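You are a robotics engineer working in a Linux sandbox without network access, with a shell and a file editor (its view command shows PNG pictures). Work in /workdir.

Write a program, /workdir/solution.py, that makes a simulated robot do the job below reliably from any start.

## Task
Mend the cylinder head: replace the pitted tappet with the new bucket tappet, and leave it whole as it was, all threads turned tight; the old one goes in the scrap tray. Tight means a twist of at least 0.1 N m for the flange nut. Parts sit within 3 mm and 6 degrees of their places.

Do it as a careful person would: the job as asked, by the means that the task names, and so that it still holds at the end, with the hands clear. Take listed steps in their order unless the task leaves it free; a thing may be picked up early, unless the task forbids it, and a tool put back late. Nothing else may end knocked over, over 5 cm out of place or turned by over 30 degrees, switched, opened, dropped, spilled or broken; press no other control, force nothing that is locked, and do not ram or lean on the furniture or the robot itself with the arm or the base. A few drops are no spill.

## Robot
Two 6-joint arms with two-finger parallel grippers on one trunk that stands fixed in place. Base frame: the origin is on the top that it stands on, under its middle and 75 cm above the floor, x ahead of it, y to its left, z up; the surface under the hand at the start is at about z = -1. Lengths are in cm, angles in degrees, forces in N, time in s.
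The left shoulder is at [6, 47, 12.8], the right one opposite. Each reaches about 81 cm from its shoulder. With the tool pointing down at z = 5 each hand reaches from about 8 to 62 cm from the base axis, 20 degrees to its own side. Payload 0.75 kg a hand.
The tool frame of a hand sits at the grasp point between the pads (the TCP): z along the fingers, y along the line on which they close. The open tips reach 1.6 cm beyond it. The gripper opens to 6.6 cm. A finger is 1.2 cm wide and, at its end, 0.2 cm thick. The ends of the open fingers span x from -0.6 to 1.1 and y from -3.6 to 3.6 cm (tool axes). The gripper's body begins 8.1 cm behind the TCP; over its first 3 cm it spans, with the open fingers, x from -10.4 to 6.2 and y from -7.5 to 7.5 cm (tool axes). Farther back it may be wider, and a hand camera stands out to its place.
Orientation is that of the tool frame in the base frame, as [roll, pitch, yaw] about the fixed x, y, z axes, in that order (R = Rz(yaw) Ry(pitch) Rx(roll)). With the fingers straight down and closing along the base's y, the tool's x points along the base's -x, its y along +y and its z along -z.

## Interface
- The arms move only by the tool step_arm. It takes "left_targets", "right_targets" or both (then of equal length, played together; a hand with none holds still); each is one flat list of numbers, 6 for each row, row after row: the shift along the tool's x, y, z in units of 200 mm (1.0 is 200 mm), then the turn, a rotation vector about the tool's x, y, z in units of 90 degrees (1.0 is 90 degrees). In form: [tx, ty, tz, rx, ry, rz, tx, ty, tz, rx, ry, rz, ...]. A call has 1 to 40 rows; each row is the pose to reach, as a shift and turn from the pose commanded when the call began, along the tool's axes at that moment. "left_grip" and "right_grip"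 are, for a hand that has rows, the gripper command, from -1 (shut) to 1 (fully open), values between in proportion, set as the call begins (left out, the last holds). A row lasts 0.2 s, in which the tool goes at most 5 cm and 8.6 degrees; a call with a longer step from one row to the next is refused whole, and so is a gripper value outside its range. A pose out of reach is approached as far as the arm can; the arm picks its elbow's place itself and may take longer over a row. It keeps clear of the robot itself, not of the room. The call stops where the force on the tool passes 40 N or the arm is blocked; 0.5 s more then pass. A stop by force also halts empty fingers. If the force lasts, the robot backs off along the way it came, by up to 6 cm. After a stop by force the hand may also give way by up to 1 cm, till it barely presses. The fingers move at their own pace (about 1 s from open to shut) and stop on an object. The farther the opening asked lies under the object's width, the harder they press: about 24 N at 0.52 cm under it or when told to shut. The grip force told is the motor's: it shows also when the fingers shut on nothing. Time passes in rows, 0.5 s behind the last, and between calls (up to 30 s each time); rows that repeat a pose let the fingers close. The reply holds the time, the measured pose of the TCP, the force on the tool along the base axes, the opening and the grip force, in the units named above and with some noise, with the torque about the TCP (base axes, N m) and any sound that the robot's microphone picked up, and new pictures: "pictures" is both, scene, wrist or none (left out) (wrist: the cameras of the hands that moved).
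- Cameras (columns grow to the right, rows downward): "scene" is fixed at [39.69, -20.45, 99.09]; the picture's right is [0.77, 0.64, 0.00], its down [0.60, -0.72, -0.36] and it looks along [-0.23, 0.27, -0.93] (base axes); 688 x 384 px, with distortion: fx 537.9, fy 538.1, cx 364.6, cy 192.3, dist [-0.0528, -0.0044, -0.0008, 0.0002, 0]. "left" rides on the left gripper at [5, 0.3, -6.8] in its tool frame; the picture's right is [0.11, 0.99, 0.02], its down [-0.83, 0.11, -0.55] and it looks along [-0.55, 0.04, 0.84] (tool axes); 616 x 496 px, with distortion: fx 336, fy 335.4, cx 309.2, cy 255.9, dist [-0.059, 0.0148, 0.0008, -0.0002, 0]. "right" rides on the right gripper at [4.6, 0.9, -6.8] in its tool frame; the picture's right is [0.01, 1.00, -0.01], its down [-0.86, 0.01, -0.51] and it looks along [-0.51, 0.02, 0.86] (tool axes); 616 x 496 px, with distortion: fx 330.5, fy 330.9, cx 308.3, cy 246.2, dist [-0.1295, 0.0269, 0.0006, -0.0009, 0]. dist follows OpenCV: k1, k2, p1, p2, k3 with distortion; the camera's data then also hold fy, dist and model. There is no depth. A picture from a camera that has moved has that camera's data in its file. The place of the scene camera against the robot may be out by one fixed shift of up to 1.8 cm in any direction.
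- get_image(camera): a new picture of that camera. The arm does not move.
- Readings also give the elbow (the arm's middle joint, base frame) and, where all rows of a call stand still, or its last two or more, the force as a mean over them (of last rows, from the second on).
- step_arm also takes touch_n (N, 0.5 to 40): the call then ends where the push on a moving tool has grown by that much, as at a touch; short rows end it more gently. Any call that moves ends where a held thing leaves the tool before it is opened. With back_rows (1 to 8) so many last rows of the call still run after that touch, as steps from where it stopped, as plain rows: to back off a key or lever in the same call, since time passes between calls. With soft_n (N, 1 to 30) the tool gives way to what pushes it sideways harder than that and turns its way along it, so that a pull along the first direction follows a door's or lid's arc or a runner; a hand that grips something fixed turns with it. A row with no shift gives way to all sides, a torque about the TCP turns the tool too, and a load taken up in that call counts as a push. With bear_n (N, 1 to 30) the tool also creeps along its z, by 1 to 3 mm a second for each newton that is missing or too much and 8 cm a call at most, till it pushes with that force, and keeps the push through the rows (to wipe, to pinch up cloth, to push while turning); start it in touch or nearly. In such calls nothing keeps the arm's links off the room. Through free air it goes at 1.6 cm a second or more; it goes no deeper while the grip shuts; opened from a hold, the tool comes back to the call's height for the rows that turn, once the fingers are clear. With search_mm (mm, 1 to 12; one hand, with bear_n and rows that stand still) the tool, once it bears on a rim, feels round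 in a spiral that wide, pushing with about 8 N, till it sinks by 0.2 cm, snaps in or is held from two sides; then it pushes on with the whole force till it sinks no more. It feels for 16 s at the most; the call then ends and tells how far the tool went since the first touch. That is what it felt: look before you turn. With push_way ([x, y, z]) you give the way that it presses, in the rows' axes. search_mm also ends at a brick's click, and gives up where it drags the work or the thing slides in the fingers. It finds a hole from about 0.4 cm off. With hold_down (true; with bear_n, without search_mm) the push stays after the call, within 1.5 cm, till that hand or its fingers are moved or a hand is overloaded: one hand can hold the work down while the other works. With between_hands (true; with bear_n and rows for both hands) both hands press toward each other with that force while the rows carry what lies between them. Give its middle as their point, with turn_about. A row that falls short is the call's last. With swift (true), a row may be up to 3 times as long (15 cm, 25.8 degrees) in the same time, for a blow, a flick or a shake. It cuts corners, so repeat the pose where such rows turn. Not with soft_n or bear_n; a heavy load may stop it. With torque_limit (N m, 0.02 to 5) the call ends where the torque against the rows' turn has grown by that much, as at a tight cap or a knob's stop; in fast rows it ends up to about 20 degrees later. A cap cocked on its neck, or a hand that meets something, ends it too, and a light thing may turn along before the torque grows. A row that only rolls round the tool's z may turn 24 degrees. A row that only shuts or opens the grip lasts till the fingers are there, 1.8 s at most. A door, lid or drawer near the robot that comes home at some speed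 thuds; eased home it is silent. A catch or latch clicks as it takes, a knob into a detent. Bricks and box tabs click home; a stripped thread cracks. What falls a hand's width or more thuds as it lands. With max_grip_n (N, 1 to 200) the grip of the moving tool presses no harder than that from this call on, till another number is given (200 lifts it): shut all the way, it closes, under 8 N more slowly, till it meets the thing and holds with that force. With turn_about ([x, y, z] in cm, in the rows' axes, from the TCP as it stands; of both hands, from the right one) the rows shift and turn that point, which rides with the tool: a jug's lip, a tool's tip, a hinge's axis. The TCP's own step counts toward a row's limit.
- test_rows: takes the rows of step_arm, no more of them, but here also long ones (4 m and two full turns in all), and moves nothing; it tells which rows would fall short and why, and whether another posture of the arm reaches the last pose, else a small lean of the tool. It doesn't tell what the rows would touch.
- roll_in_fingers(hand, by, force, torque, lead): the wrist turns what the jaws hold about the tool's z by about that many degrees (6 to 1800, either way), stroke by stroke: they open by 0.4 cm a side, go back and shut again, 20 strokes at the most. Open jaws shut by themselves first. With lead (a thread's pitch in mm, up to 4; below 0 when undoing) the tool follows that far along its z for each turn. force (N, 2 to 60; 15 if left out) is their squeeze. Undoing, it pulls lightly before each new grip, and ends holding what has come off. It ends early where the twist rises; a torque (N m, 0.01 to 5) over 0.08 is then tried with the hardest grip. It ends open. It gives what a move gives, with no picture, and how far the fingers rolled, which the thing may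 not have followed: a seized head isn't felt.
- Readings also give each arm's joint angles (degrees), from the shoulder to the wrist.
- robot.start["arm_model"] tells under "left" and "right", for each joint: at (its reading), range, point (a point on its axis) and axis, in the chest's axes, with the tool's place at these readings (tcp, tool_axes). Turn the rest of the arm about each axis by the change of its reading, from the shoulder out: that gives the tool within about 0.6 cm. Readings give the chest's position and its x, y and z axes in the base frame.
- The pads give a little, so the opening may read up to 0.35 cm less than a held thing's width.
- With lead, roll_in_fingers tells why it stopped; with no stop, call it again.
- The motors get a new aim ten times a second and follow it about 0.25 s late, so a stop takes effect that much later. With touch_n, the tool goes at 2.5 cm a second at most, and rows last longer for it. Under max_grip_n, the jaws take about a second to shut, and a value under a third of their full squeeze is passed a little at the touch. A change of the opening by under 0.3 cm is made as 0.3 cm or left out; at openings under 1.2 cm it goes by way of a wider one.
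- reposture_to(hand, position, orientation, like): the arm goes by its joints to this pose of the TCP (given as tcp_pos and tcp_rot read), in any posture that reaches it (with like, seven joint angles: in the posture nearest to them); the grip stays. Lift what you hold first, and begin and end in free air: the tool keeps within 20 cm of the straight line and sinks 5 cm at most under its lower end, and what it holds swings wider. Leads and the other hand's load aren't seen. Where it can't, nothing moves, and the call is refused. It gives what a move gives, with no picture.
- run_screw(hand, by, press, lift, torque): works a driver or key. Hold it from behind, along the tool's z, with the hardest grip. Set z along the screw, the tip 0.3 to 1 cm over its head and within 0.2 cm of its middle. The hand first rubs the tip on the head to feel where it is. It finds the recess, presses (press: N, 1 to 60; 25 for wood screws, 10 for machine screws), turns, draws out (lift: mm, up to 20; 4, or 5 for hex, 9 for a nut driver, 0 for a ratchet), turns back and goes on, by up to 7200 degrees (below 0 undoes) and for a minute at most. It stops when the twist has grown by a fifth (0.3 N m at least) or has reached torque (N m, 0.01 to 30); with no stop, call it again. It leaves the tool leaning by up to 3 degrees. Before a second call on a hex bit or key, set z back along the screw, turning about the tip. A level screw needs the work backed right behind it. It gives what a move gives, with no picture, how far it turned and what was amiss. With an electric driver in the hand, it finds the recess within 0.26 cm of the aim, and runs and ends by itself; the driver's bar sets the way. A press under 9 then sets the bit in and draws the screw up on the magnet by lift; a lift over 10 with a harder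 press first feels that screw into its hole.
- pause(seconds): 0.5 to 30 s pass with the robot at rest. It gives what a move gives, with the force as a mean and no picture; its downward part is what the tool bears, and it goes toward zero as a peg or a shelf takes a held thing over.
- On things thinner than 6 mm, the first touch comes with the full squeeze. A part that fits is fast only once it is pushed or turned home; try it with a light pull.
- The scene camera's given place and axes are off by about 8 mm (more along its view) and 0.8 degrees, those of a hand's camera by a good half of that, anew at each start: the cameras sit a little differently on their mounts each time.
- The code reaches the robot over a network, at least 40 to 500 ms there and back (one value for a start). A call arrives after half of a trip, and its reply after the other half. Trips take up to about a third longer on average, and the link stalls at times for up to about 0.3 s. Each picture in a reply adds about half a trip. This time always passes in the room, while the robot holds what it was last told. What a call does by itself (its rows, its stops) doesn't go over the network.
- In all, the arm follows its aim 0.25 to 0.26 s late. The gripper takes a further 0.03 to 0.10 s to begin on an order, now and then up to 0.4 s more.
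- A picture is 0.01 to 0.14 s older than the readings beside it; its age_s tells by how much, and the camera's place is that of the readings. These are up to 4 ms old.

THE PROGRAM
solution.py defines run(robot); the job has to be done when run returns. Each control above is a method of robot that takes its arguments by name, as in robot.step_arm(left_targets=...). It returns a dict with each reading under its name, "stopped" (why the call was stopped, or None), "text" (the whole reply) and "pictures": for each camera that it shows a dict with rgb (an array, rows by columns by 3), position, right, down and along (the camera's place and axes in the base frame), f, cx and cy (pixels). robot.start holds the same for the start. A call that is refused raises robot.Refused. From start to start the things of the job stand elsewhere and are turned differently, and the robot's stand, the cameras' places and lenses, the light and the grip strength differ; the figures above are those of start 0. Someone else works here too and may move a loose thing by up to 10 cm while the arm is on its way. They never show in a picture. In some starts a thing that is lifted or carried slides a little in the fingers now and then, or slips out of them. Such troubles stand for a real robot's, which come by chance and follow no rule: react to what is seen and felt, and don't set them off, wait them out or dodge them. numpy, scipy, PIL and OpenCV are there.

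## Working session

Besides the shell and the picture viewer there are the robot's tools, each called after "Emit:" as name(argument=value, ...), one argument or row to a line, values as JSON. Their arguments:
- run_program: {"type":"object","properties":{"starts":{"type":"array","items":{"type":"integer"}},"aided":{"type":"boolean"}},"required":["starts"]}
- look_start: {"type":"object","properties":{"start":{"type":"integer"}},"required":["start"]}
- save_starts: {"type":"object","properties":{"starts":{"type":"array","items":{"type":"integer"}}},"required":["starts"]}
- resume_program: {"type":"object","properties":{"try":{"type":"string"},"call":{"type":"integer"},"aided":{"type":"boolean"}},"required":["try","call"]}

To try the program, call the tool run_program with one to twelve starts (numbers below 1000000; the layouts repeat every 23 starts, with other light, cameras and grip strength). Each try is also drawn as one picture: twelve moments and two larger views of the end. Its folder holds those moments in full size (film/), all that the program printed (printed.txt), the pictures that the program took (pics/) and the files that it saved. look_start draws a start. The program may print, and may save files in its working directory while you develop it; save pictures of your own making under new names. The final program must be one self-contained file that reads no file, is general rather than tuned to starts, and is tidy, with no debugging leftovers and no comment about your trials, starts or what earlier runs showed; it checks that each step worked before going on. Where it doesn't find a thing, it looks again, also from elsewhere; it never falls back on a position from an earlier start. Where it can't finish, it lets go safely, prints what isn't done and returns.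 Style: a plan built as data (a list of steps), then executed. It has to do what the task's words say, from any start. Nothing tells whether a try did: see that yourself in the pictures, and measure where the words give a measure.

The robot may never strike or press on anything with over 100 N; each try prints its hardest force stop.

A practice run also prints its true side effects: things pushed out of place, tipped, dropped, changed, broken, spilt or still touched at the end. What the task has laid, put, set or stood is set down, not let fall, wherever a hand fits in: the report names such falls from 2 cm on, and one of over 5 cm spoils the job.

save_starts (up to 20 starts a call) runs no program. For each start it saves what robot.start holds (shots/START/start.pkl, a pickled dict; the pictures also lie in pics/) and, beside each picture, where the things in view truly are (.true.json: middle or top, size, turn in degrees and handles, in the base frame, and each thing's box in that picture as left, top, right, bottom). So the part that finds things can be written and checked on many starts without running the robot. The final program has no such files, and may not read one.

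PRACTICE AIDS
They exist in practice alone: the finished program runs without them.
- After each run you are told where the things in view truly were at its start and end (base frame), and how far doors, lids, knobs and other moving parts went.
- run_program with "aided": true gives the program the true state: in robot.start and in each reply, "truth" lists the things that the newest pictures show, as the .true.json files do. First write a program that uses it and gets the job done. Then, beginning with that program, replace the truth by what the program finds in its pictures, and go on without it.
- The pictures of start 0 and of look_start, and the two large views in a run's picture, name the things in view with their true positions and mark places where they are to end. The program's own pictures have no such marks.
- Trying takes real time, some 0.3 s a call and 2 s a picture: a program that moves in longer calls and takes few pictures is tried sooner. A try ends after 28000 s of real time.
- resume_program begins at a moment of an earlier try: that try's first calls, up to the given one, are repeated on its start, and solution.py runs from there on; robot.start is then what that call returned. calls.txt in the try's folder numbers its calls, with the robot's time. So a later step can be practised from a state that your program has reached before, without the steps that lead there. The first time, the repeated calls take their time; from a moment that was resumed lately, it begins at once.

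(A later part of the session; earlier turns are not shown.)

```bash
cd /workdir && cat src/10_geometry.py src/20_view.py src/30_arm.py
```

```text
"""Replace the pitted tappet of a cylinder head.

The holes in the head's deck and the fingertips, both seen by the hand cameras, tell where the hands truly are.
Lengths are in cm, angles in degrees unless they are joint vectors (radians), poses are 4 x 4 matrices.
"""
from dataclasses import dataclass
from itertools import combinations, permutations, product

import cv2
import numpy as np
from numpy.linalg import inv, norm
from scipy import ndimage
from scipy.spatial.transform import Rotation


class Trouble(Exception):
    """A step did not have the effect it should have."""


FITTED, UNSEATED, HELD, LOOSE, LOST = "fitted", "unseated", "held", "loose", "lost"


# ---------------------------------------------------------------------------------------------------- geometry

UP = np.array([0.0, 0.0, 1.0])
FLAT = np.array([1.0, 1.0, 0.0])


def rotation(vector):
    return cv2.Rodrigues(np.asarray(vector, float))[0]


def rotation_vector(matrix):
    return Rotation.from_matrix(matrix).as_rotvec()


def turn(axis, degrees):
    return rotation(np.eye(3)["xyz".index(axis)] * np.radians(degrees))


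def frame(position=(0, 0, 0), axes=np.eye(3)):
    pose = np.eye(4)
    pose[:3, :3], pose[:3, 3] = axes, position
    return pose


def nudge(values):
    """The pose made of a shift and a rotation vector in degrees."""
    return frame(values[:3], rotation(np.radians(values[3:])))


def shifted(pose, shift):
    return frame(pose[:3, 3] + shift, pose[:3, :3])


def down(yaw=0.0, lean=0.0):
    """Tool axes with the fingers down; a positive lean brings the camera over the fingertips."""
    return turn("z", yaw) @ np.diag([-1.0, 1.0, -1.0]) @ turn("y", lean)


def carry(pose, points):
    return np.asarray(points, float) @ pose[:3, :3].T + pose[:3, 3]


def unit(vectors):
    return vectors / (norm(vectors, axis=-1, keepdims=True) + 1e-12)


def wrap(degrees, period=360.0):
    return (degrees + period / 2) % period - period / 2


def bearing(vector):
    return np.degrees(np.arctan2(vector[1], vector[0]))


def yaw_of(pose):
    return wrap(bearing(pose[:3, 1]) - 90)


def between(a, b):
    """The angle between unit vectors."""
    return np.degrees(np.arccos(np.clip((a * b).sum(axis=-1), -1, 1)))


def askew(a, b):
    return np.degrees(norm(rotation_vector(a[:3, :3] @ b[:3, :3].T)))


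def straight(start, goal, pace=3.0):
    """Poses in even steps on the straight way to a goal."""
    shift, twist = goal[:3, 3] - start[:3, 3], rotation_vector(goal[:3, :3] @ start[:3, :3].T)
    count = int(max(norm(shift) / pace, askew(start, goal) / 6)) + 1
    return [frame(start[:3, 3] + part * shift, rotation(part * twist) @ start[:3, :3])
            for part in np.linspace(0, 1, count + 1)[1:]]


def circle(count):
    angles = np.arange(count) * 2 * np.pi / count
    return np.c_[np.cos(angles), np.sin(angles), np.zeros(count)]


def grid(*ranges):
    return np.stack(np.meshgrid(*ranges, indexing="ij"), axis=-1).astype(float)


def adjust(residuals, spread, start=None, rounds=6):
    """Robust Gauss-Newton fit. Residuals are in units of their noise; each value has a zero-mean prior."""
    spread = np.asarray(spread, float)
    values = np.zeros(len(spread)) if start is None else np.array(start, float)
    for _ in range(rounds):
        errors = residuals(values)
        slopes = np.array([(residuals(values + step) - errors) / 1e-4 for step in 1e-4 * np.eye(len(values))])
        weight = np.ones(len(errors))
        for _ in range(8):
            normal = (slopes * weight) @ slopes.T + np.diag(spread ** -2)
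            change = -np.linalg.solve(normal, slopes @ (weight * errors) + values / spread ** 2)
            weight = 1 / (1 + ((errors + change @ slopes) / 2) ** 2)
        values = values + change
        if np.abs(change).max() < 2e-3:
            break
    return values


# ---------------------------------------------------------------------------------------------------- pictures

class View:
    """A picture with the pose of its camera."""

    def __init__(self, picture):
        self.colour = cv2.GaussianBlur(picture["rgb"].astype(np.float32), (0, 0), 0.7)
        self.grey = self.colour.mean(axis=2)
        self.focal = np.array([picture["f"], picture.get("fy", picture["f"])])
        self.centre = np.array([picture["cx"], picture["cy"]])
        self.lens = np.array(picture.get("dist", np.zeros(5)), float)
        axes = Rotation.from_matrix(np.c_[picture["right"], picture["down"], picture["along"]]).as_matrix()
        self.pose = frame(picture["position"], axes)
        self.covered = np.zeros(self.grey.shape, np.uint8)
        self.arm = self.joints = self.tool = self.opening = self.head = None

    def project(self, points, pose=None):
        pose = self.pose if pose is None else pose
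        local = (np.asarray(points, float) - pose[:3, 3]) @ pose[:3, :3]
        x, y = np.moveaxis(local[..., :2] / np.maximum(local[..., 2:], 0.01), -1, 0)
        r2 = np.minimum(x * x + y * y, 2.5)
        k1, k2, p1, p2, k3 = self.lens
        gain = 1 + r2 * (k1 + r2 * (k2 + r2 * k3)) + 2 * p1 * y + 2 * p2 * x
        bent = np.stack([x * gain + p2 * r2, y * gain + p1 * r2], axis=-1)
        return np.where((r2 < 2.5)[..., None], bent * self.focal + self.centre, -999.0)

    def rays(self, pixels):
        pixels = np.asarray(pixels, float)
        matrix = np.array([[self.focal[0], 0, self.centre[0]], [0, self.focal[1], self.centre[1]], [0, 0, 1]])
        flat = cv2.undistortPointsIter(pixels.reshape(-1, 1, 2), matrix, self.lens, None, None,
                                       (cv2.TERM_CRITERIA_COUNT, 20, 0))[:, 0]
        return (np.c_[flat, np.ones(len(flat))] @ self.pose[:3, :3].T).reshape(pixels.shape[:-1] + (3,))

    def on_level(self, pixels, height):
        rays = self.rays(pixels)
        return self.pose[:3, 3] + rays * (height - self.pose[2, 3]) / np.minimum(rays[..., 2:], -1e-3)

    def holds(self, pixels, margin=2):
        return ((pixels >= margin) & (pixels <= np.array(self.grey.shape[::-1]) - 1 - margin)).all(axis=-1)

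    def sample(self, pixels, image=None):
        image = self.grey if image is None else image
        flat = np.asarray(pixels, np.float32).reshape(-1, 2)
        sheet = np.resize(flat, (len(flat) // 1024 + 1, 1024, 2))
        values = cv2.remap(image, sheet, None, cv2.INTER_LINEAR, borderMode=cv2.BORDER_REPLICATE)
        return values.reshape(-1, *image.shape[2:])[:len(flat)].reshape(pixels.shape[:-1] + image.shape[2:])

    def outline(self, points, tangents, pose=None):
        """Pixels of edge points and their normals, which point outward for an outline that runs anticlockwise."""
        pixels = self.project(points, pose)
        along = unit(self.project(points + 0.01 * tangents, pose) - pixels)
        return pixels, along[..., ::-1] * [-1, 1]

    def edges(self, pixels, normals, reach, sign=0):
        """The strongest edge along each normal (sign 1: lighter outside, 0: any change of colour), and its strength."""
        steps = np.arange(-reach - 1, reach + 1.01, 0.5)
        lines = pixels[:, None] + steps[:, None] * normals[:, None]
        along = normals[:, None, ::-1] * [1, -1]
        profile = self.sample(np.array([lines - along, lines, lines + along]), self.colour).mean(axis=0)
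        slope = profile[:, 2:] - profile[:, :-2]
        slope = sign * slope.mean(axis=2) if sign else np.sqrt((slope ** 2).mean(axis=2))
        best = slope[:, 1:-1].argmax(axis=1) + 1
        before, peak, after = (slope[np.arange(len(best)), best + k] for k in (-1, 0, 1))
        bend = np.minimum(before - 2 * peak + after, -1e-6)
        offset = steps[best + 1] + np.clip(0.25 * (before - after) / bend, -0.5, 0.5)
        return pixels + offset[:, None] * normals, np.where((peak >= before) & (peak >= after), peak, 0.0)

    def edge_maps(self, slack):
        """For each of 12 directions, how clearly an edge with that normal passes within slack pixels."""
        light = np.log(self.colour + 25)
        slopes = cv2.Sobel(light, -1, 1, 0) + 1j * cv2.Sobel(light, -1, 0, 1)
        squared = (slopes ** 2).mean(axis=2)
        power, angle = np.abs(squared), np.angle(squared)
        clarity = power / (0.05 + 0.7 * power + 0.3 * cv2.dilate(power, np.ones((3, 3))))
        spread = cv2.getStructuringElement(cv2.MORPH_ELLIPSE, (2 * slack + 1,) * 2)
        return np.array([cv2.dilate(clarity * np.maximum(0, 3 * np.cos(angle - k * np.pi / 6) - 2), spread)
                         for k in range(12)])

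    def shows(self, pixels):
        """Whether pixels lie in the picture and clear of the hand."""
        return self.holds(pixels) & (self.sample(pixels, self.covered) == 0)


def dark_discs(view, height, radius):
    """Pixels of the centres of all whole dark discs of about that radius on a level."""
    ground = cv2.morphologyEx(view.grey, cv2.MORPH_CLOSE, np.ones((61, 61), np.uint8))
    dark = (view.grey < 0.55 * ground).astype(np.uint8)
    ring, found = circle(24), []
    for contour in cv2.findContours(dark, cv2.RETR_LIST, cv2.CHAIN_APPROX_NONE)[0]:
        if not 12 <= len(contour) <= 250:
            continue
        rim = view.on_level(contour[:, 0], height)
        centre = (rim.max(axis=0) + rim.min(axis=0)) / 2
        spokes = norm(rim - centre, axis=1)
        size = spokes.mean()
        if not 0.6 * radius < size < 1.3 * radius or spokes.std() > 0.2 * radius:
            continue
        for reach in (3, 2):
            pixels, normals = view.outline(centre + size * ring, np.cross(UP, ring))
            spokes = norm(view.on_level(view.edges(pixels, normals, reach, 1)[0], height) - centre, axis=1)
            fit = np.linalg.lstsq(ring + UP, spokes, rcond=None)[0]
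            centre, size = centre + fit * [1, 1, 0], fit[2]
        rough = np.abs(spokes - (ring + UP) @ fit).max() / size
        inside = view.sample(view.project(centre + 0.45 * size * ring)).max()
        outside = np.percentile(view.sample(view.project(centre + 1.4 * size * ring)), 30)
        if view.holds(pixels).all() and rough < 0.09 and abs(size / radius - 1) < 0.2 and inside < 0.6 * outside:
            found.append(view.project(centre))
    return np.array(found).reshape(-1, 2)


def polyline(corners, spacing, trim=0.12):
    """Points and tangents along straight edges, kept off the corners."""
    points, tangents = [], []
    for a, b in zip(corners[:-1], corners[1:]):
        parts = np.linspace(trim, 1 - trim, max(3, round(norm(b - a) / spacing)))
        points.append(a + parts[:, None] * (b - a))
        tangents.append(np.tile(unit(b - a), (len(parts), 1)))
    return np.vstack(points), np.vstack(tangents)


# ---------------------------------------------------------------------------------------------------- arms

OPEN = 6.6
TIP = 1.6
# Outline of a fingertip as its camera sees it, in tool axes with y counted from the gripping face.
FINGER = np.array([[1.16, 0.88, 0], [0.845, 0.166, TIP], [0.845, 0, TIP], [-0.152, 0, TIP], [-0.717, 0.15, 0]])


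def finger_edges(opening):
    parts = polyline(FINGER[:2], 0.16), polyline(FINGER[2:], 0.16)
    points = np.vstack([part[0] for part in parts]) + [0, opening / 2, 0]
    tangents = np.vstack([part[1] for part in parts])
    return np.r_[points, points * [1, -1, 1]], np.r_[tangents, tangents * [-1, 1, -1]]


def finger_mask(view, eye):
    """The pixels that the fingers cover."""
    back = np.linspace(0, 3.4, 18)[:, None]
    outline = np.r_[FINGER[1] + back[::-1] * (FINGER[0] - FINGER[1]), FINGER[2:3],
                    FINGER[3] + back * (FINGER[4] - FINGER[3])] + [0, view.opening / 2, 0]
    mask = np.zeros(view.grey.shape, np.uint8)
    for side in (-1, 1):
        pixels = view.project(outline * [1, side, 1], eye)
        pixels = pixels[pixels[:, 0] > -999]
        beyond = [pixels[-1] + [0, 900], pixels[0] + [900 * side, 900], pixels[0] + [900 * side, 0]]
        cv2.fillPoly(mask, [np.r_[pixels, beyond].astype(np.int32)], 255)
    return cv2.dilate(mask, np.ones((5, 5)))


class Chain:
    """The kinematics of one arm."""
    USED = [0, 1, 3, 4, 5, 6]

    def __init__(self, model, chest):
        self.zero = np.radians(np.array(model["at"])[self.USED])
        self.limits = np.radians(np.array(model["range"])[self.USED])
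        self.points = np.array(model["point"])[self.USED] + chest
        self.axes = unit(np.array(model["axis"])[self.USED])
        self.tool = frame(model["tcp"] + chest, Rotation.from_matrix(np.array(model["tool_axes"]).T).as_matrix())

    def links(self, joints):
        poses = [np.eye(4)]
        for axis, point, angle in zip(self.axes, self.points, joints - self.zero):
            axes = rotation(axis * angle)
            poses.append(poses[-1] @ frame(point - axes @ point, axes))
        return poses[1:]

    def pose(self, joints):
        return self.links(joints)[-1] @ self.tool

    def solve(self, goal, joints, still=()):
        """Joints for a pose; with some joints kept still, the position goes before the orientation."""
        joints = joints.copy()
        weight = np.repeat([1.0, 2.0 if still else 20.0], 3)
        free = [j for j in range(6) if j not in still]
        for _ in range(40):
            links = self.links(joints)
            pose = links[-1] @ self.tool
            axes = np.array([link[:3, :3] @ axis for link, axis in zip(links, self.axes)])
            levers = pose[:3, 3] - np.array([carry(link, point) for link, point in zip(links, self.points)])
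            slopes = (np.c_[np.cross(axes, levers), axes] * weight)[free]
            error = np.r_[goal[:3, 3] - pose[:3, 3], rotation_vector(goal[:3, :3] @ pose[:3, :3].T)] * weight
            step = np.linalg.solve(slopes @ slopes.T + 0.01 * np.eye(len(free)), slopes @ error)
            joints[free] += step * min(1.0, 0.3 / (np.abs(step).max() + 1e-12))
            if np.abs(step).max() < 1e-5:
                break
        return joints

    def strain(self, poses):
        """How near poses bring the arm to its limits: 0 at ease, 1 at a limit."""
        shoulder, elbow, wrist = self.points[[1, 2, 4]]
        fingers, closing = poses[:, :3, 2], poses[:, :3, 1]
        reach = poses[:, :3, 3] - norm(self.tool[:3, 3] - wrist) * fingers - shoulder
        stretch = norm(reach, axis=1) / (norm(elbow - shoulder) + norm(wrist - elbow))
        slope = np.arcsin(unit(reach)[:, 2:]) - np.arccos(np.minimum(stretch, 1))[:, None]
        forearm = np.cos(slope) * unit(reach * FLAT) + np.sin(slope) * UP
        hinge = unit(np.cross(forearm, fingers))
        bend, roll = between(forearm, fingers), between(hinge, closing)
        twist = between(hinge, unit(np.cross(UP, reach)))
        return np.max([0 * bend, (stretch - 0.88) / 0.105, (bend - 105) / 19, (35 - bend) / 25, (roll - 140) / 30,
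                       (twist - 50) / 70, (22 - norm(reach * FLAT, axis=1)) / 10], axis=0) ** 4


class Arm:
    """One arm, moved by its true pose: the readings corrected by joint offsets and by the newest look."""
    SHOULDER = 1
    LEAST_MOVE = np.radians([0.03, 0.05, 0.05, 0.08, 0.06, 0.3])

    def __init__(self, robot, side):
        self.robot, self.side = robot, side
        self.chain = Chain(robot.start["arm_model"][side], np.array(robot.start["chest position"]))
        self.base = self.chain.points[self.SHOULDER]
        self.sign = np.sign(self.base[1])
        self.play = np.radians([0.14, 1.05, 0.42, 0.15, 0.2, 0.17])
        self.wound = np.zeros(6)
        self.bias, self.fix = np.zeros(6), np.eye(4)
        self.eye = self.told_eye = self.view = None
        self.load = self.in_hand = self.held_width = None
        self.take(robot.start)

    @property
    def pose(self):
        return self.fix @ self.chain.pose(self.joints + self.bias)

    @property
    def position(self):
        return self.pose[:3, 3]

    @property
    def yaw(self):
        return yaw_of(self.pose)

    @property
    def push(self):
        return self.reading("contact_force")[2]

    @property
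    def keeps_aim(self):
        return "commanded pose is now the measured" not in self.reply["text"]

    def reading(self, name):
        return np.array(self.reply[f"{self.side}_{name}"])

    def take(self, reply):
        self.reply = reply
        read = frame(self.reading("tcp_pos"), Rotation.from_euler("xyz", self.reading("tcp_rot"), True).as_matrix())
        self.joints = self.chain.solve(read, np.radians(self.reading("joint angles")[Chain.USED]))
        self.opening = float(self.reading("opening"))
        self.view = View(reply["pictures"][self.side]) if self.side in (reply.get("pictures") or {}) else None
        if self.view:
            if self.eye is None:
                self.eye = self.told_eye = inv(read) @ self.view.pose
            self.view.arm, self.view.joints, self.view.opening = self, self.joints, self.opening
            self.place_view(self.view, self.fix)
        if self.load:
            self.load.pose = self.pose @ self.in_hand
            if self.opening < self.held_width - 0.7:
                part, self.load = self.load, None
                part.state = LOST
                raise Trouble(f"the {part.name} slipped out of the fingers")
        return reply

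    def place_view(self, view, fix=np.eye(4)):
        view.tool = fix @ self.chain.pose(view.joints + self.bias)
        view.pose, view.covered = view.tool @ self.eye, finger_mask(view, self.eye)

    def joints_for(self, goal, near=None, still=()):
        near = self.joints if near is None else near
        return self.chain.solve(inv(self.fix) @ goal, near + self.bias, still) - self.bias

    def send(self, steps, grip=None, look=False, **options):
        rows = [np.r_[step[:3, 3] / 20, np.degrees(rotation_vector(step[:3, :3])) / 90] for step in steps]
        options[f"{self.side}_targets"] = [round(float(value), 6) for value in np.ravel(rows)]
        if grip is not None:
            options[f"{self.side}_grip"] = float(np.clip(2 * grip / OPEN - 1, -1, 1))
        if look:
            options["pictures"] = "wrist"
        try:
            return self.take(self.robot.step_arm(**options))
        except self.robot.Refused as refusal:
            raise Trouble(f"a move of the {self.side} arm was refused ({refusal})") from refusal

    def stay(self, rows=1, **options):
        before = self.joints
        reply = self.send([np.eye(4)] * rows, **options)
        self.wound = (self.wound + before - self.joints) * self.keeps_aim
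        return reply

    def follow(self, poses, still=(), pressing=False, **options):
        """Go through poses, a row for each, leading each joint by the play that its friction leaves."""
        while len(poses) > 38:
            reply, poses = self.follow(poses[:30], grip=options.get("grip")), poses[30:]
            if reply["stopped"]:
                return reply
        first, count = self.joints, len(poses)
        joints, wound, aims = first, self.wound, []
        for pose in poses:
            change = self.joints_for(pose, joints, still) - joints
            moving = np.abs(change) * count > self.LEAST_MOVE
            wound = np.where(moving, np.sign(change) * self.play, np.clip(wound, -self.play / 2, self.play / 2))
            if count > 1 and not aims:
                aims.append(self.chain.pose(joints + wound))
            joints = joints + change
            aims.append(self.chain.pose(joints + wound))
        reply = self.send(inv(self.chain.pose(first + self.wound)) @ np.array(aims + aims[-1:]), **options)
        left = joints + wound - self.joints
        moved = moving & ((np.abs(self.joints - first) > np.radians(0.1)) | (count > 3))
        if not self.keeps_aim:
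            self.wound = np.zeros(6)
        elif pressing and not reply["stopped"]:
            self.wound = left
        else:
            if count <= 2 and not reply["stopped"]:
                reversed_now = moved & (np.sign(wound) * self.wound < -0.2 * self.play)
                learnt = np.clip(left * np.sign(wound), 0.3 * self.play, 1.7 * self.play + 0.002)
                self.play = np.where(reversed_now, 0.85 * self.play + 0.15 * learnt, self.play)
            self.wound = np.where(moved, np.sign(wound) * self.play, np.clip(left, -self.play, self.play))
        return reply

    def move(self, goal, pace=3.0, **options):
        """Go straight to a pose; the shoulder, which has the most play, takes no part in a slight move."""
        slight = (abs(self.joints_for(goal) - self.joints)[self.SHOULDER] < np.radians(0.45)
                  and norm(goal[:3, 3] - self.position) < 5)
        return self.follow(straight(self.pose, goal, pace), (self.SHOULDER,) if slight else (), **options)

    def arc(self, goal, height, pull):
        """Poses on a way round the shoulder that keeps over a height and never overwinds the wrist."""
        ends = []
        for pose in (self.pose, goal):
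            reach = (pose[:3, 3] - self.base) * FLAT
            heading = wrap(bearing(reach) + 45 * self.sign) - 45 * self.sign
            axes = turn("z", -heading) @ pose[:3, :3]
            tilt = np.degrees(rotation_vector(axes @ down(yaw_of(axes)).T))
            ends.append(np.r_[heading, yaw_of(axes), norm(reach), max(pose[2, 3], height), tilt])
        change = ends[1] - ends[0]
        length = norm([np.radians(change[0]) * max(end[2] for end in ends), abs(change[2]) + 3 * pull, change[3]])
        poses = []
        for part in np.linspace(0, 1, int(max(length / 3, (abs(change[:2].sum()) + norm(change[4:])) / 6)) + 2):
            heading, yaw, radius, level, *tilt = ends[0] + part * change
            poses.append(frame(self.base * FLAT, turn("z", heading))
                         @ frame([radius - pull * np.sin(np.pi * part), 0, level], rotation(np.radians(tilt)) @ down(yaw)))
        return poses

    def spin(self, degrees, rise=0.0, pace=23.9, **options):
        """Set the grip, then roll about the tool's axis, anticlockwise as seen from above."""
        parts = np.linspace(0, 1, int(np.ceil(abs(degrees) / pace)) + 1)
        steps = [frame([0, 0, -rise * part], turn("z", -degrees * part)) for part in parts]
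        aim = self.chain.pose(self.joints + self.wound) @ steps[-1]
        reply = self.send(steps, **options)
        self.wound = np.clip(self.chain.solve(aim, self.joints) - self.joints, -self.play, self.play) * self.keeps_aim
        return reply

    def settle(self, goal, within=0.06, height=0.2, tries=6):
        """Repeat a short move until the tool rests close enough to the goal."""
        for _ in range(tries):
            miss = goal[:3, 3] - self.position
            if norm(miss[:2]) < within and abs(miss[2]) < height and askew(goal, self.pose) < 0.6 + 10 * within:
                break
            self.move(goal)
```

```bash
cd /workdir && cat src/40_head.py src/45_shapes.py
```

```text
# ---------------------------------------------------------------------------------------------------- the head

# The head's proportions: origin in the middle of its deck, x along the camshaft. Its size is measured anew.
HOLES = grid([-11.9, -5.853, 5.853, 11.9], [-4.194, 4.194], [0]).reshape(-1, 3)
HOLE_RADIUS = 0.535
DECK_HEIGHT = 9.19
RIM = np.array([13.88, 6.05, 0.82])
SEATS = [-10.435, -6.733, -1.854, 1.854, 6.733, 10.435]
BEARINGS = [-4.29, 4.29]
STUD_SPAN, STUD_TOP = 2.14, 5.31
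TAPPET_TOP, AXIS_HEIGHT, CAP_TOP, NUT_TOP = 1.06, 2.575, 4.41, 5.63


class Head:
    """Where the cylinder head stands and how large it is."""

    def __init__(self, position, yaw, size=1.0):
        self.position, self.yaw, self.size = np.array(position, float), yaw, size
        self.axes = turn("z", yaw)

    def at(self, *point):
        return self.position + self.size * np.asarray(point if len(point) > 1 else point[0], float) @ self.axes.T

    def local(self, points):
        return (np.asarray(points) - self.position) @ self.axes / self.size

    @property
    def bench(self):
        return self.position[2] - DECK_HEIGHT * self.size

    def covers(self, points, margin=0.0):
        return (np.abs(self.local(points))[..., :2] < RIM[:2] + margin).all(axis=-1)

    def hides(self, points, eye):
        """Whether the head's body stands between points and an eye."""
        start = self.local(points)
        way = self.local(eye) - start + 1e-9
        parts = np.sort([([*-RIM[:2], -DECK_HEIGHT - 1] - start) / way, ([*RIM[:2], -0.1] - start) / way], axis=0)
        return np.maximum(parts[0].max(axis=-1), 0) < parts[1].min(axis=-1)


def spot_head(view, deck):
    """The head as its pattern of holes shows it, or None."""
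    pixels = dark_discs(view, deck, HOLE_RADIUS)
    if len(pixels) < 5:
        return None
    spots, model = view.on_level(pixels[:14], deck) @ [1, 1j, 0], HOLES @ [1, 1j, 0]
    guesses = []
    for (a, b), (i, j) in product(combinations(spots, 2), permutations(model, 2)):
        gain = (a - b) / (i - j)
        if abs(abs(gain) - 1) < 0.22 and gain.imag >= 0:
            gaps = np.abs((a + gain * (model - i))[:, None] - spots).min(axis=1)
            guesses.append((np.maximum(0, 1 - gaps ** 2).sum(), a - gain * i, gain))
    score, origin, gain = max(guesses, key=lambda guess: guess[0], default=(0, 0, 0))
    return Head([origin.real, origin.imag, deck], np.degrees(np.angle(gain)), abs(gain)) if score > 4.2 else None


def match_holes(view, head, slack):
    """Which holes the view shows, and their pixels; slack is how far the camera's pose may be out."""
    pixels = dark_discs(view, head.position[2], HOLE_RADIUS * head.size)
    if not len(pixels):
        return np.zeros(0, int), pixels
    offsets = view.on_level(pixels, head.position[2]) - head.at(HOLES)[:, None]
    shifts = [shift for shift in offsets.reshape(-1, 3) if norm(shift) < slack] or [np.zeros(3)]
    gaps = max((norm(offsets - shift, axis=2) for shift in shifts),
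               key=lambda gaps: np.maximum(0, 0.5 * slack - gaps.min(axis=1)).sum())
    holes = np.nonzero(gaps.min(axis=1) < 0.5 * slack)[0]
    return holes, pixels[gaps.argmin(axis=1)[holes]]


def fit_fingers(arm, views):
    """Find the open fingertips in the mean of several views; gives their residuals for a camera mount."""
    picture = {"rgb": np.mean([view.colour for view in views], axis=0), "f": views[0].focal[0],
               "fy": views[0].focal[1], "cx": views[0].centre[0], "cy": views[0].centre[1], "dist": views[0].lens,
               **dict(zip(("right", "down", "along", "position"), arm.told_eye[:3].T))}
    view = View(picture)
    points, tangents = finger_edges(views[0].opening)
    normals = view.outline(points, tangents)[1]
    across, deep = np.arange(-1.5, 1.51, 0.1), np.arange(-1.8, 1.81, 0.2)
    shifts = grid(across, across, deep).reshape(-1, 3)
    trial = view.project(points - (shifts @ view.pose[:3, :3].T)[:, None])
    soft = np.log(cv2.GaussianBlur(view.grey, (0, 0), 1.5) + 10)
    contrast = (view.sample(trial + 3 * normals, soft) - view.sample(trial - 3 * normals, soft)).mean(axis=1)
    mount = np.r_[shifts[contrast.argmax()], np.zeros(3)]

    def residuals(values):
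        return ((view.project(points, view.pose @ nudge(values)) - edge) * normals).sum(axis=1)[strength > 4] / 0.4

    for reach in (5, 2):
        pixels, normals = view.outline(points, tangents, view.pose @ nudge(mount))
        edge, strength = view.edges(pixels, normals, reach, 1)
        mount = adjust(residuals, Calibration.MOUNT_SPREAD, mount)
    if np.sum(np.abs(residuals(mount)) < 2) < 0.7 * len(points):
        raise Trouble(f"the {arm.side} camera does not show its fingertips")
    return mount, residuals


class Calibration:
    """Fits the head, the arms' joint offsets and the cameras' mounts to all sightings of holes and fingers."""
    MOUNT_SPREAD = [0.4, 0.4, 0.6, 0.4, 0.4, 0.4]
    JOINT_SPREAD = [1.5, 0.6, 0.6, 3.0, 2.0, 3.0]

    def __init__(self, head):
        self.first = head
        self.values = np.zeros(5)
        self.arms, self.fingers, self.sightings = [], [], []

    def add_arm(self, arm, views):
        mount, residuals = fit_fingers(arm, views)
        self.arms.append(arm)
        self.fingers.append(residuals)
        self.values = np.r_[self.values, np.zeros(6), mount]
        arm.eye = arm.told_eye @ nudge(mount)

    def head(self, values):
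        return Head(self.first.position + values[:3], self.first.yaw + values[3], 1 + values[4])

    def residuals(self, values):
        holes = self.head(values).at(HOLES)
        own = values[5:].reshape(-1, 2, 6)
        errors = [fingers(mount) for fingers, (_, mount) in zip(self.fingers, own)]
        for view, seen, pixels in self.sightings:
            bias, mount = own[self.arms.index(view.arm)]
            pose = view.arm.chain.pose(view.joints + np.radians(bias)) @ view.arm.told_eye @ nudge(mount)
            errors.append((view.project(holes[seen], pose) - pixels).ravel() / 0.4)
        return np.concatenate(errors)

    def solve(self):
        spread = [5, 5, 2, 10, 0.03] + (self.JOINT_SPREAD + self.MOUNT_SPREAD) * len(self.arms)
        self.values = adjust(self.residuals, spread, self.values)
        for arm, (bias, mount) in zip(self.arms, self.values[5:].reshape(-1, 2, 6)):
            arm.bias, arm.eye, arm.fix = np.radians(bias), arm.told_eye @ nudge(mount), np.eye(4)
        return self.head(self.values)


# ---------------------------------------------------------------------------------------------------- loose parts

class Shape:
    """The form of a part, made of convex prisms; its origin is in the middle of its top face."""

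    def __init__(self, size):
        self.size = size
        self.points, self.tangents, self.faces = np.zeros((0, 3)), np.zeros((0, 3)), np.zeros((0, 2, 3))
        self.solids = []

    def edge(self, points, tangents, faces=np.zeros((2, 3))):
        """Add an edge; one between two given faces of a round side shows only where it is the outline."""
        self.points, self.tangents = np.r_[self.points, self.size * points], np.r_[self.tangents, tangents]
        self.faces = np.r_[self.faces, np.broadcast_to(faces, (len(points), 2, 3))]
        return self

    def ring(self, points):
        return self.edge(points, unit(np.roll(points, -1, axis=0) - np.roll(points, 1, axis=0)))

    def prism(self, corners, reach, spacing):
        reach = np.array(reach, float)
        sides = unit(np.cross(np.roll(corners, -1, axis=0) - corners, reach))
        sides *= np.sign(sides[0] @ (corners[0] - corners.mean(axis=0)))
        normals = np.r_[sides, [-unit(reach), unit(reach)]]
        self.solids.append((normals, self.size * (normals * np.r_[corners, corners[:1], corners[:1] + reach]).sum(1)))
        rounded = len(corners) > 8
        for end in (corners, corners + reach):
            self.ring(end) if rounded else self.edge(*polyline(np.r_[end, end[:1]], spacing))
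        for k, corner in enumerate(corners if norm(reach) > 0.5 else []):
            self.edge(*polyline([corner, corner + reach], spacing), sides[[k - 1, k]] * rounded)
        return self

    def seen(self, pose, view):
        """The edge points and tangents, in the part's axes, that neither the part nor the head hides from a view."""
        sight = carry(inv(pose), view.pose[:3, 3]) - self.points
        index = np.nonzero(np.einsum("nkj,nj->nk", self.faces, sight).prod(axis=1) <= 0)[0]
        for normals, offsets in self.solids:
            rate = sight[index] @ normals.T + 1e-9
            part = (offsets - 0.02 - self.points[index] @ normals.T) / rate
            index = index[np.where(rate > 0, part, 1).min(axis=1) <= np.where(rate < 0, part, 0).max(axis=1)]
        if view.head:
            index = index[~view.head.hides(carry(pose, self.points[index]), view.pose[:3, 3])]
        return self.points[index], self.tangents[index]


def edge_scores(view, maps, shape, pose, shifts):
    """How well the edges of a shape, moved by each of the shifts, agree with a view."""
    points, tangents = shape.seen(pose, view)
    points = carry(pose, points)
    normals = view.outline(points, tangents @ pose[:3, :3].T)[1]
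    direction = np.round(bearing(normals.T) / 15).astype(int) % 12
    pixels = view.project(points + shifts[:, None])
    shown = view.shows(pixels)
    column, row = np.moveaxis(np.round(pixels).astype(int) * shown[..., None], -1, 0)
    return (maps[direction, row, column] * shown).sum(axis=1) / np.maximum(shown.sum(axis=1), 10 + 0.5 * len(points))


def search(views, shape, poses, spots, allowed, tolerance=0.0):
    """Likely poses of a part, best first: it lies in one of the poses, moved to one of a grid of spots."""
    step = norm(spots[1, 0] - spots[0, 0])
    flat = spots.reshape(-1, 3)
    tiles = np.unique(np.floor((flat - flat[0]) / 5) @ [1000, 1, 0], return_inverse=True)[1]
    total, best, kinds = np.zeros(spots.shape[:2]), np.zeros(len(flat)), np.zeros(len(flat), int)
    for view in views:
        distance = view.pose[2, 3] - flat[0, 2]
        maps = view.edge_maps(int(np.clip(0.7 * step * view.focal[0] / distance, 2, 4)))
        pixels = view.project(flat + poses[0][:3, 3])
        shown = view.shows(pixels) & allowed(flat + poses[0][:3, 3], view)
        busy = shown & (view.sample(pixels, cv2.blur(maps.max(axis=0) ** 2, (81, 81))) > 0.04)
        scores = np.zeros((len(poses), len(flat)))
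        for tile in np.unique(tiles[busy]):
            index = np.nonzero(busy & (tiles == tile))[0]
            middle = flat[index].mean(axis=0)
            scores[:, index] = [edge_scores(view, maps, shape, shifted(pose, middle), flat[index] - middle)
                                for pose in poses]
        kinds, best = np.where(scores.max(axis=0) > best, scores.argmax(axis=0), kinds), np.maximum(best, scores.max(0))
        near = ndimage.maximum_filter(scores.max(axis=0).reshape(total.shape), 2 * round(tolerance / step) + 1)
        total += shown.reshape(total.shape) * np.maximum(near - 0.55, -0.15)
    peaks = (total == ndimage.maximum_filter(total, round(1.5 / step))) & (total > 0)
    labels, count = ndimage.label(peaks)
    places = ndimage.maximum_position(best, labels.ravel(), range(1, count + 1)) if count else []
    found = [(total.flat[place[0]], shifted(poses[kinds[place]], flat[place])) for place in places]
    return sorted(found, key=lambda item: -item[0])


def fit_shape(view, shape, pose, spread, axes=np.eye(3)):
    """Draw a pose onto a view's edges and tell how well it agrees; spread is how far it may shift and turn."""
    def moved(values):
        return pivot @ nudge(values) @ inv(pivot) @ pose

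    pivot, values = frame(pose[:3, 3], axes), np.zeros(6)
    for reach in (4, 2, 1.5):
        points, tangents = shape.seen(moved(values), view)
        pixels, normals = view.outline(carry(moved(values), points), tangents @ moved(values)[:3, :3].T)
        edge, strength = view.edges(pixels, normals, reach)
        weight = view.shows(pixels) * strength / (strength + 8) / (0.2 + 0.15 * reach)
        values = adjust(lambda v: ((view.project(carry(moved(v), points)) - edge) * normals).sum(axis=1) * weight,
                        spread, values, rounds=2)
    return moved(values), edge_scores(view, view.edge_maps(1), shape, moved(values), np.zeros((1, 3)))[0]


def best_match(view, shape, poses, shifts, penalty=0.0):
    """The one of all poses, each moved by each shift, that agrees best with a view."""
    maps = view.edge_maps(3)
    scores = np.array([edge_scores(view, maps, shape, pose, shifts) for pose in poses]) - penalty
    pose, shift = np.unravel_index(scores.argmax(), scores.shape)
    return shifted(poses[pose], shifts[shift])


def nut_shape(size):
    hexagon = Shape(size).prism(0.74 * circle(6), [0, 0, -1.08], 0.25).ring(0.415 * circle(12))
    return hexagon.prism(0.835 * circle(28) - 1.08 * UP, [0, 0, -0.14], 0.25)


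def cap_shape(size):
    corners = np.array([[1, 1, 0], [-1, 1, 0], [-1, -1, 0], [1, -1, 0]]) * [0.816, 2.96, 0]
    block = Shape(size).prism(corners, [0, 0, -1.73], 0.3)
    return block.ring(0.43 * circle(14) + [0, STUD_SPAN, 0]).ring(0.43 * circle(14) - [0, STUD_SPAN, 0])


def tappet_shape(size):
    return Shape(size).prism(1.44 * circle(32) - 0.08 * UP, [0, 0, -2.37], 0.5).ring(1.37 * circle(32))


def shaft_shape(size):
    """The camshaft with its origin on the axis between the bearings and its flange toward -x."""
    ring, fine, along = circle(24)[:, ::-1], circle(360)[:, ::-1], np.array([1.0, 0, 0])
    shape = Shape(size)
    for radius, start, end in ((1.06, -14.52, 12.6), (1.86, -15.77, -14.52), (1.38, -5.56, -5.28), (1.38, 5.28, 5.56)):
        shape.prism(radius * ring + start * along, (end - start) * along, 0.3)
    for seat, angle in zip(SEATS, (-120, 0, 120) * 2):
        support = np.maximum(1.44, 0.6 + 1.6 * fine @ turn("x", angle) @ UP)
        lobe = ring / (ring @ fine.T / support).max(axis=1, keepdims=True)
        shape.prism(lobe + (seat - 0.663) * along, 1.326 * along, 0.4)
    return shape


@dataclass(frozen=True)
class Kind:
    """How parts of one kind are built and handled."""
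    form: object
    block: tuple    # half length, half width, rounding and top of an upright block round it
    height: float   # of its origin above the bench
    period: int     # the turn after which it is gripped alike
    width: float    # between the fingers
    opening: float  # of the fingers as they come down beside it
    depth: float    # of the fingertips under its origin
    aside: float    # of its origin along the tool's x
    entry: float    # how far above its place it first meets the head
    lean: int       # the most that the tool may lean when it fits the part


NUT = Kind(nut_shape, (0, 0, 0.85, 0), 1.22, 60, 1.28, 2.5, 0.75, 0.0, 0.9, 0)
CAP = Kind(cap_shape, (0.82, 2.96, 0, 0), 1.73, 180, 5.92, OPEN, 1.2, 0.3, 2.63, 16)
TAPPET = Kind(tappet_shape, (0, 0, 1.45, 0), 2.53, 15, 2.88, 4.1, 0.78, 0.3, 1.47, 24)
SHAFT = Kind(shaft_shape, (13.8, 0, 2.0, 2.05), 1.6, 180, 2.12, 4.4, 1.0, 0.2, 1.0, 16)


class Part:
    """A loose part: where it belongs and where it was last known to be."""

    def __init__(self, name, kind, size, home):
        self.name, self.kind, self.size, self.shape = name, kind, size, kind.form(size)
        self.home = self.pose = home
        self.state = FITTED

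    @property
    def position(self):
        return self.pose[:3, 3]

    @property
    def height(self):
        return self.kind.height * self.size

    @property
    def round(self):
        return self.kind.period < 180

    def holds(self, most):
        """Poses of the tool, in the part's axes, that grip it leaning by so much at the most, and their leans."""
        leans = [lean for lean in (0, -5, 5, -10, 10, -16, 16, -24, 24, -33, 33) if abs(lean) <= most]
        hinge = "x" if self.kind is SHAFT else "y"
        holds = [(down(yaw) @ turn(hinge, lean), TIP - self.kind.depth + 0.004 * abs(lean), lean)
                 for lean in leans for yaw in range(0, 360, self.kind.period)]
        return (np.array([frame(-axes @ [self.kind.aside, 0, along], axes) for axes, along, _ in holds]),
                np.array([lean for _, _, lean in holds]))

    def footprint(self):
        """The centres, in the part's axes, and the radius of discs that cover it."""
        length, width, rounding, _ = self.size * np.array(self.kind.block)
        centres = np.linspace(-1, 1, int(max(length, width)) + 1)[:, None] * [length, width, 0] * [length > width, width > length, 0]
        return centres, rounding + min(length, width)

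    def distance(self, points):
        local = (points - self.position) @ turn("z", yaw_of(self.pose))
        return block_distance(local, self.size * np.r_[0, 0, self.kind.block])
```

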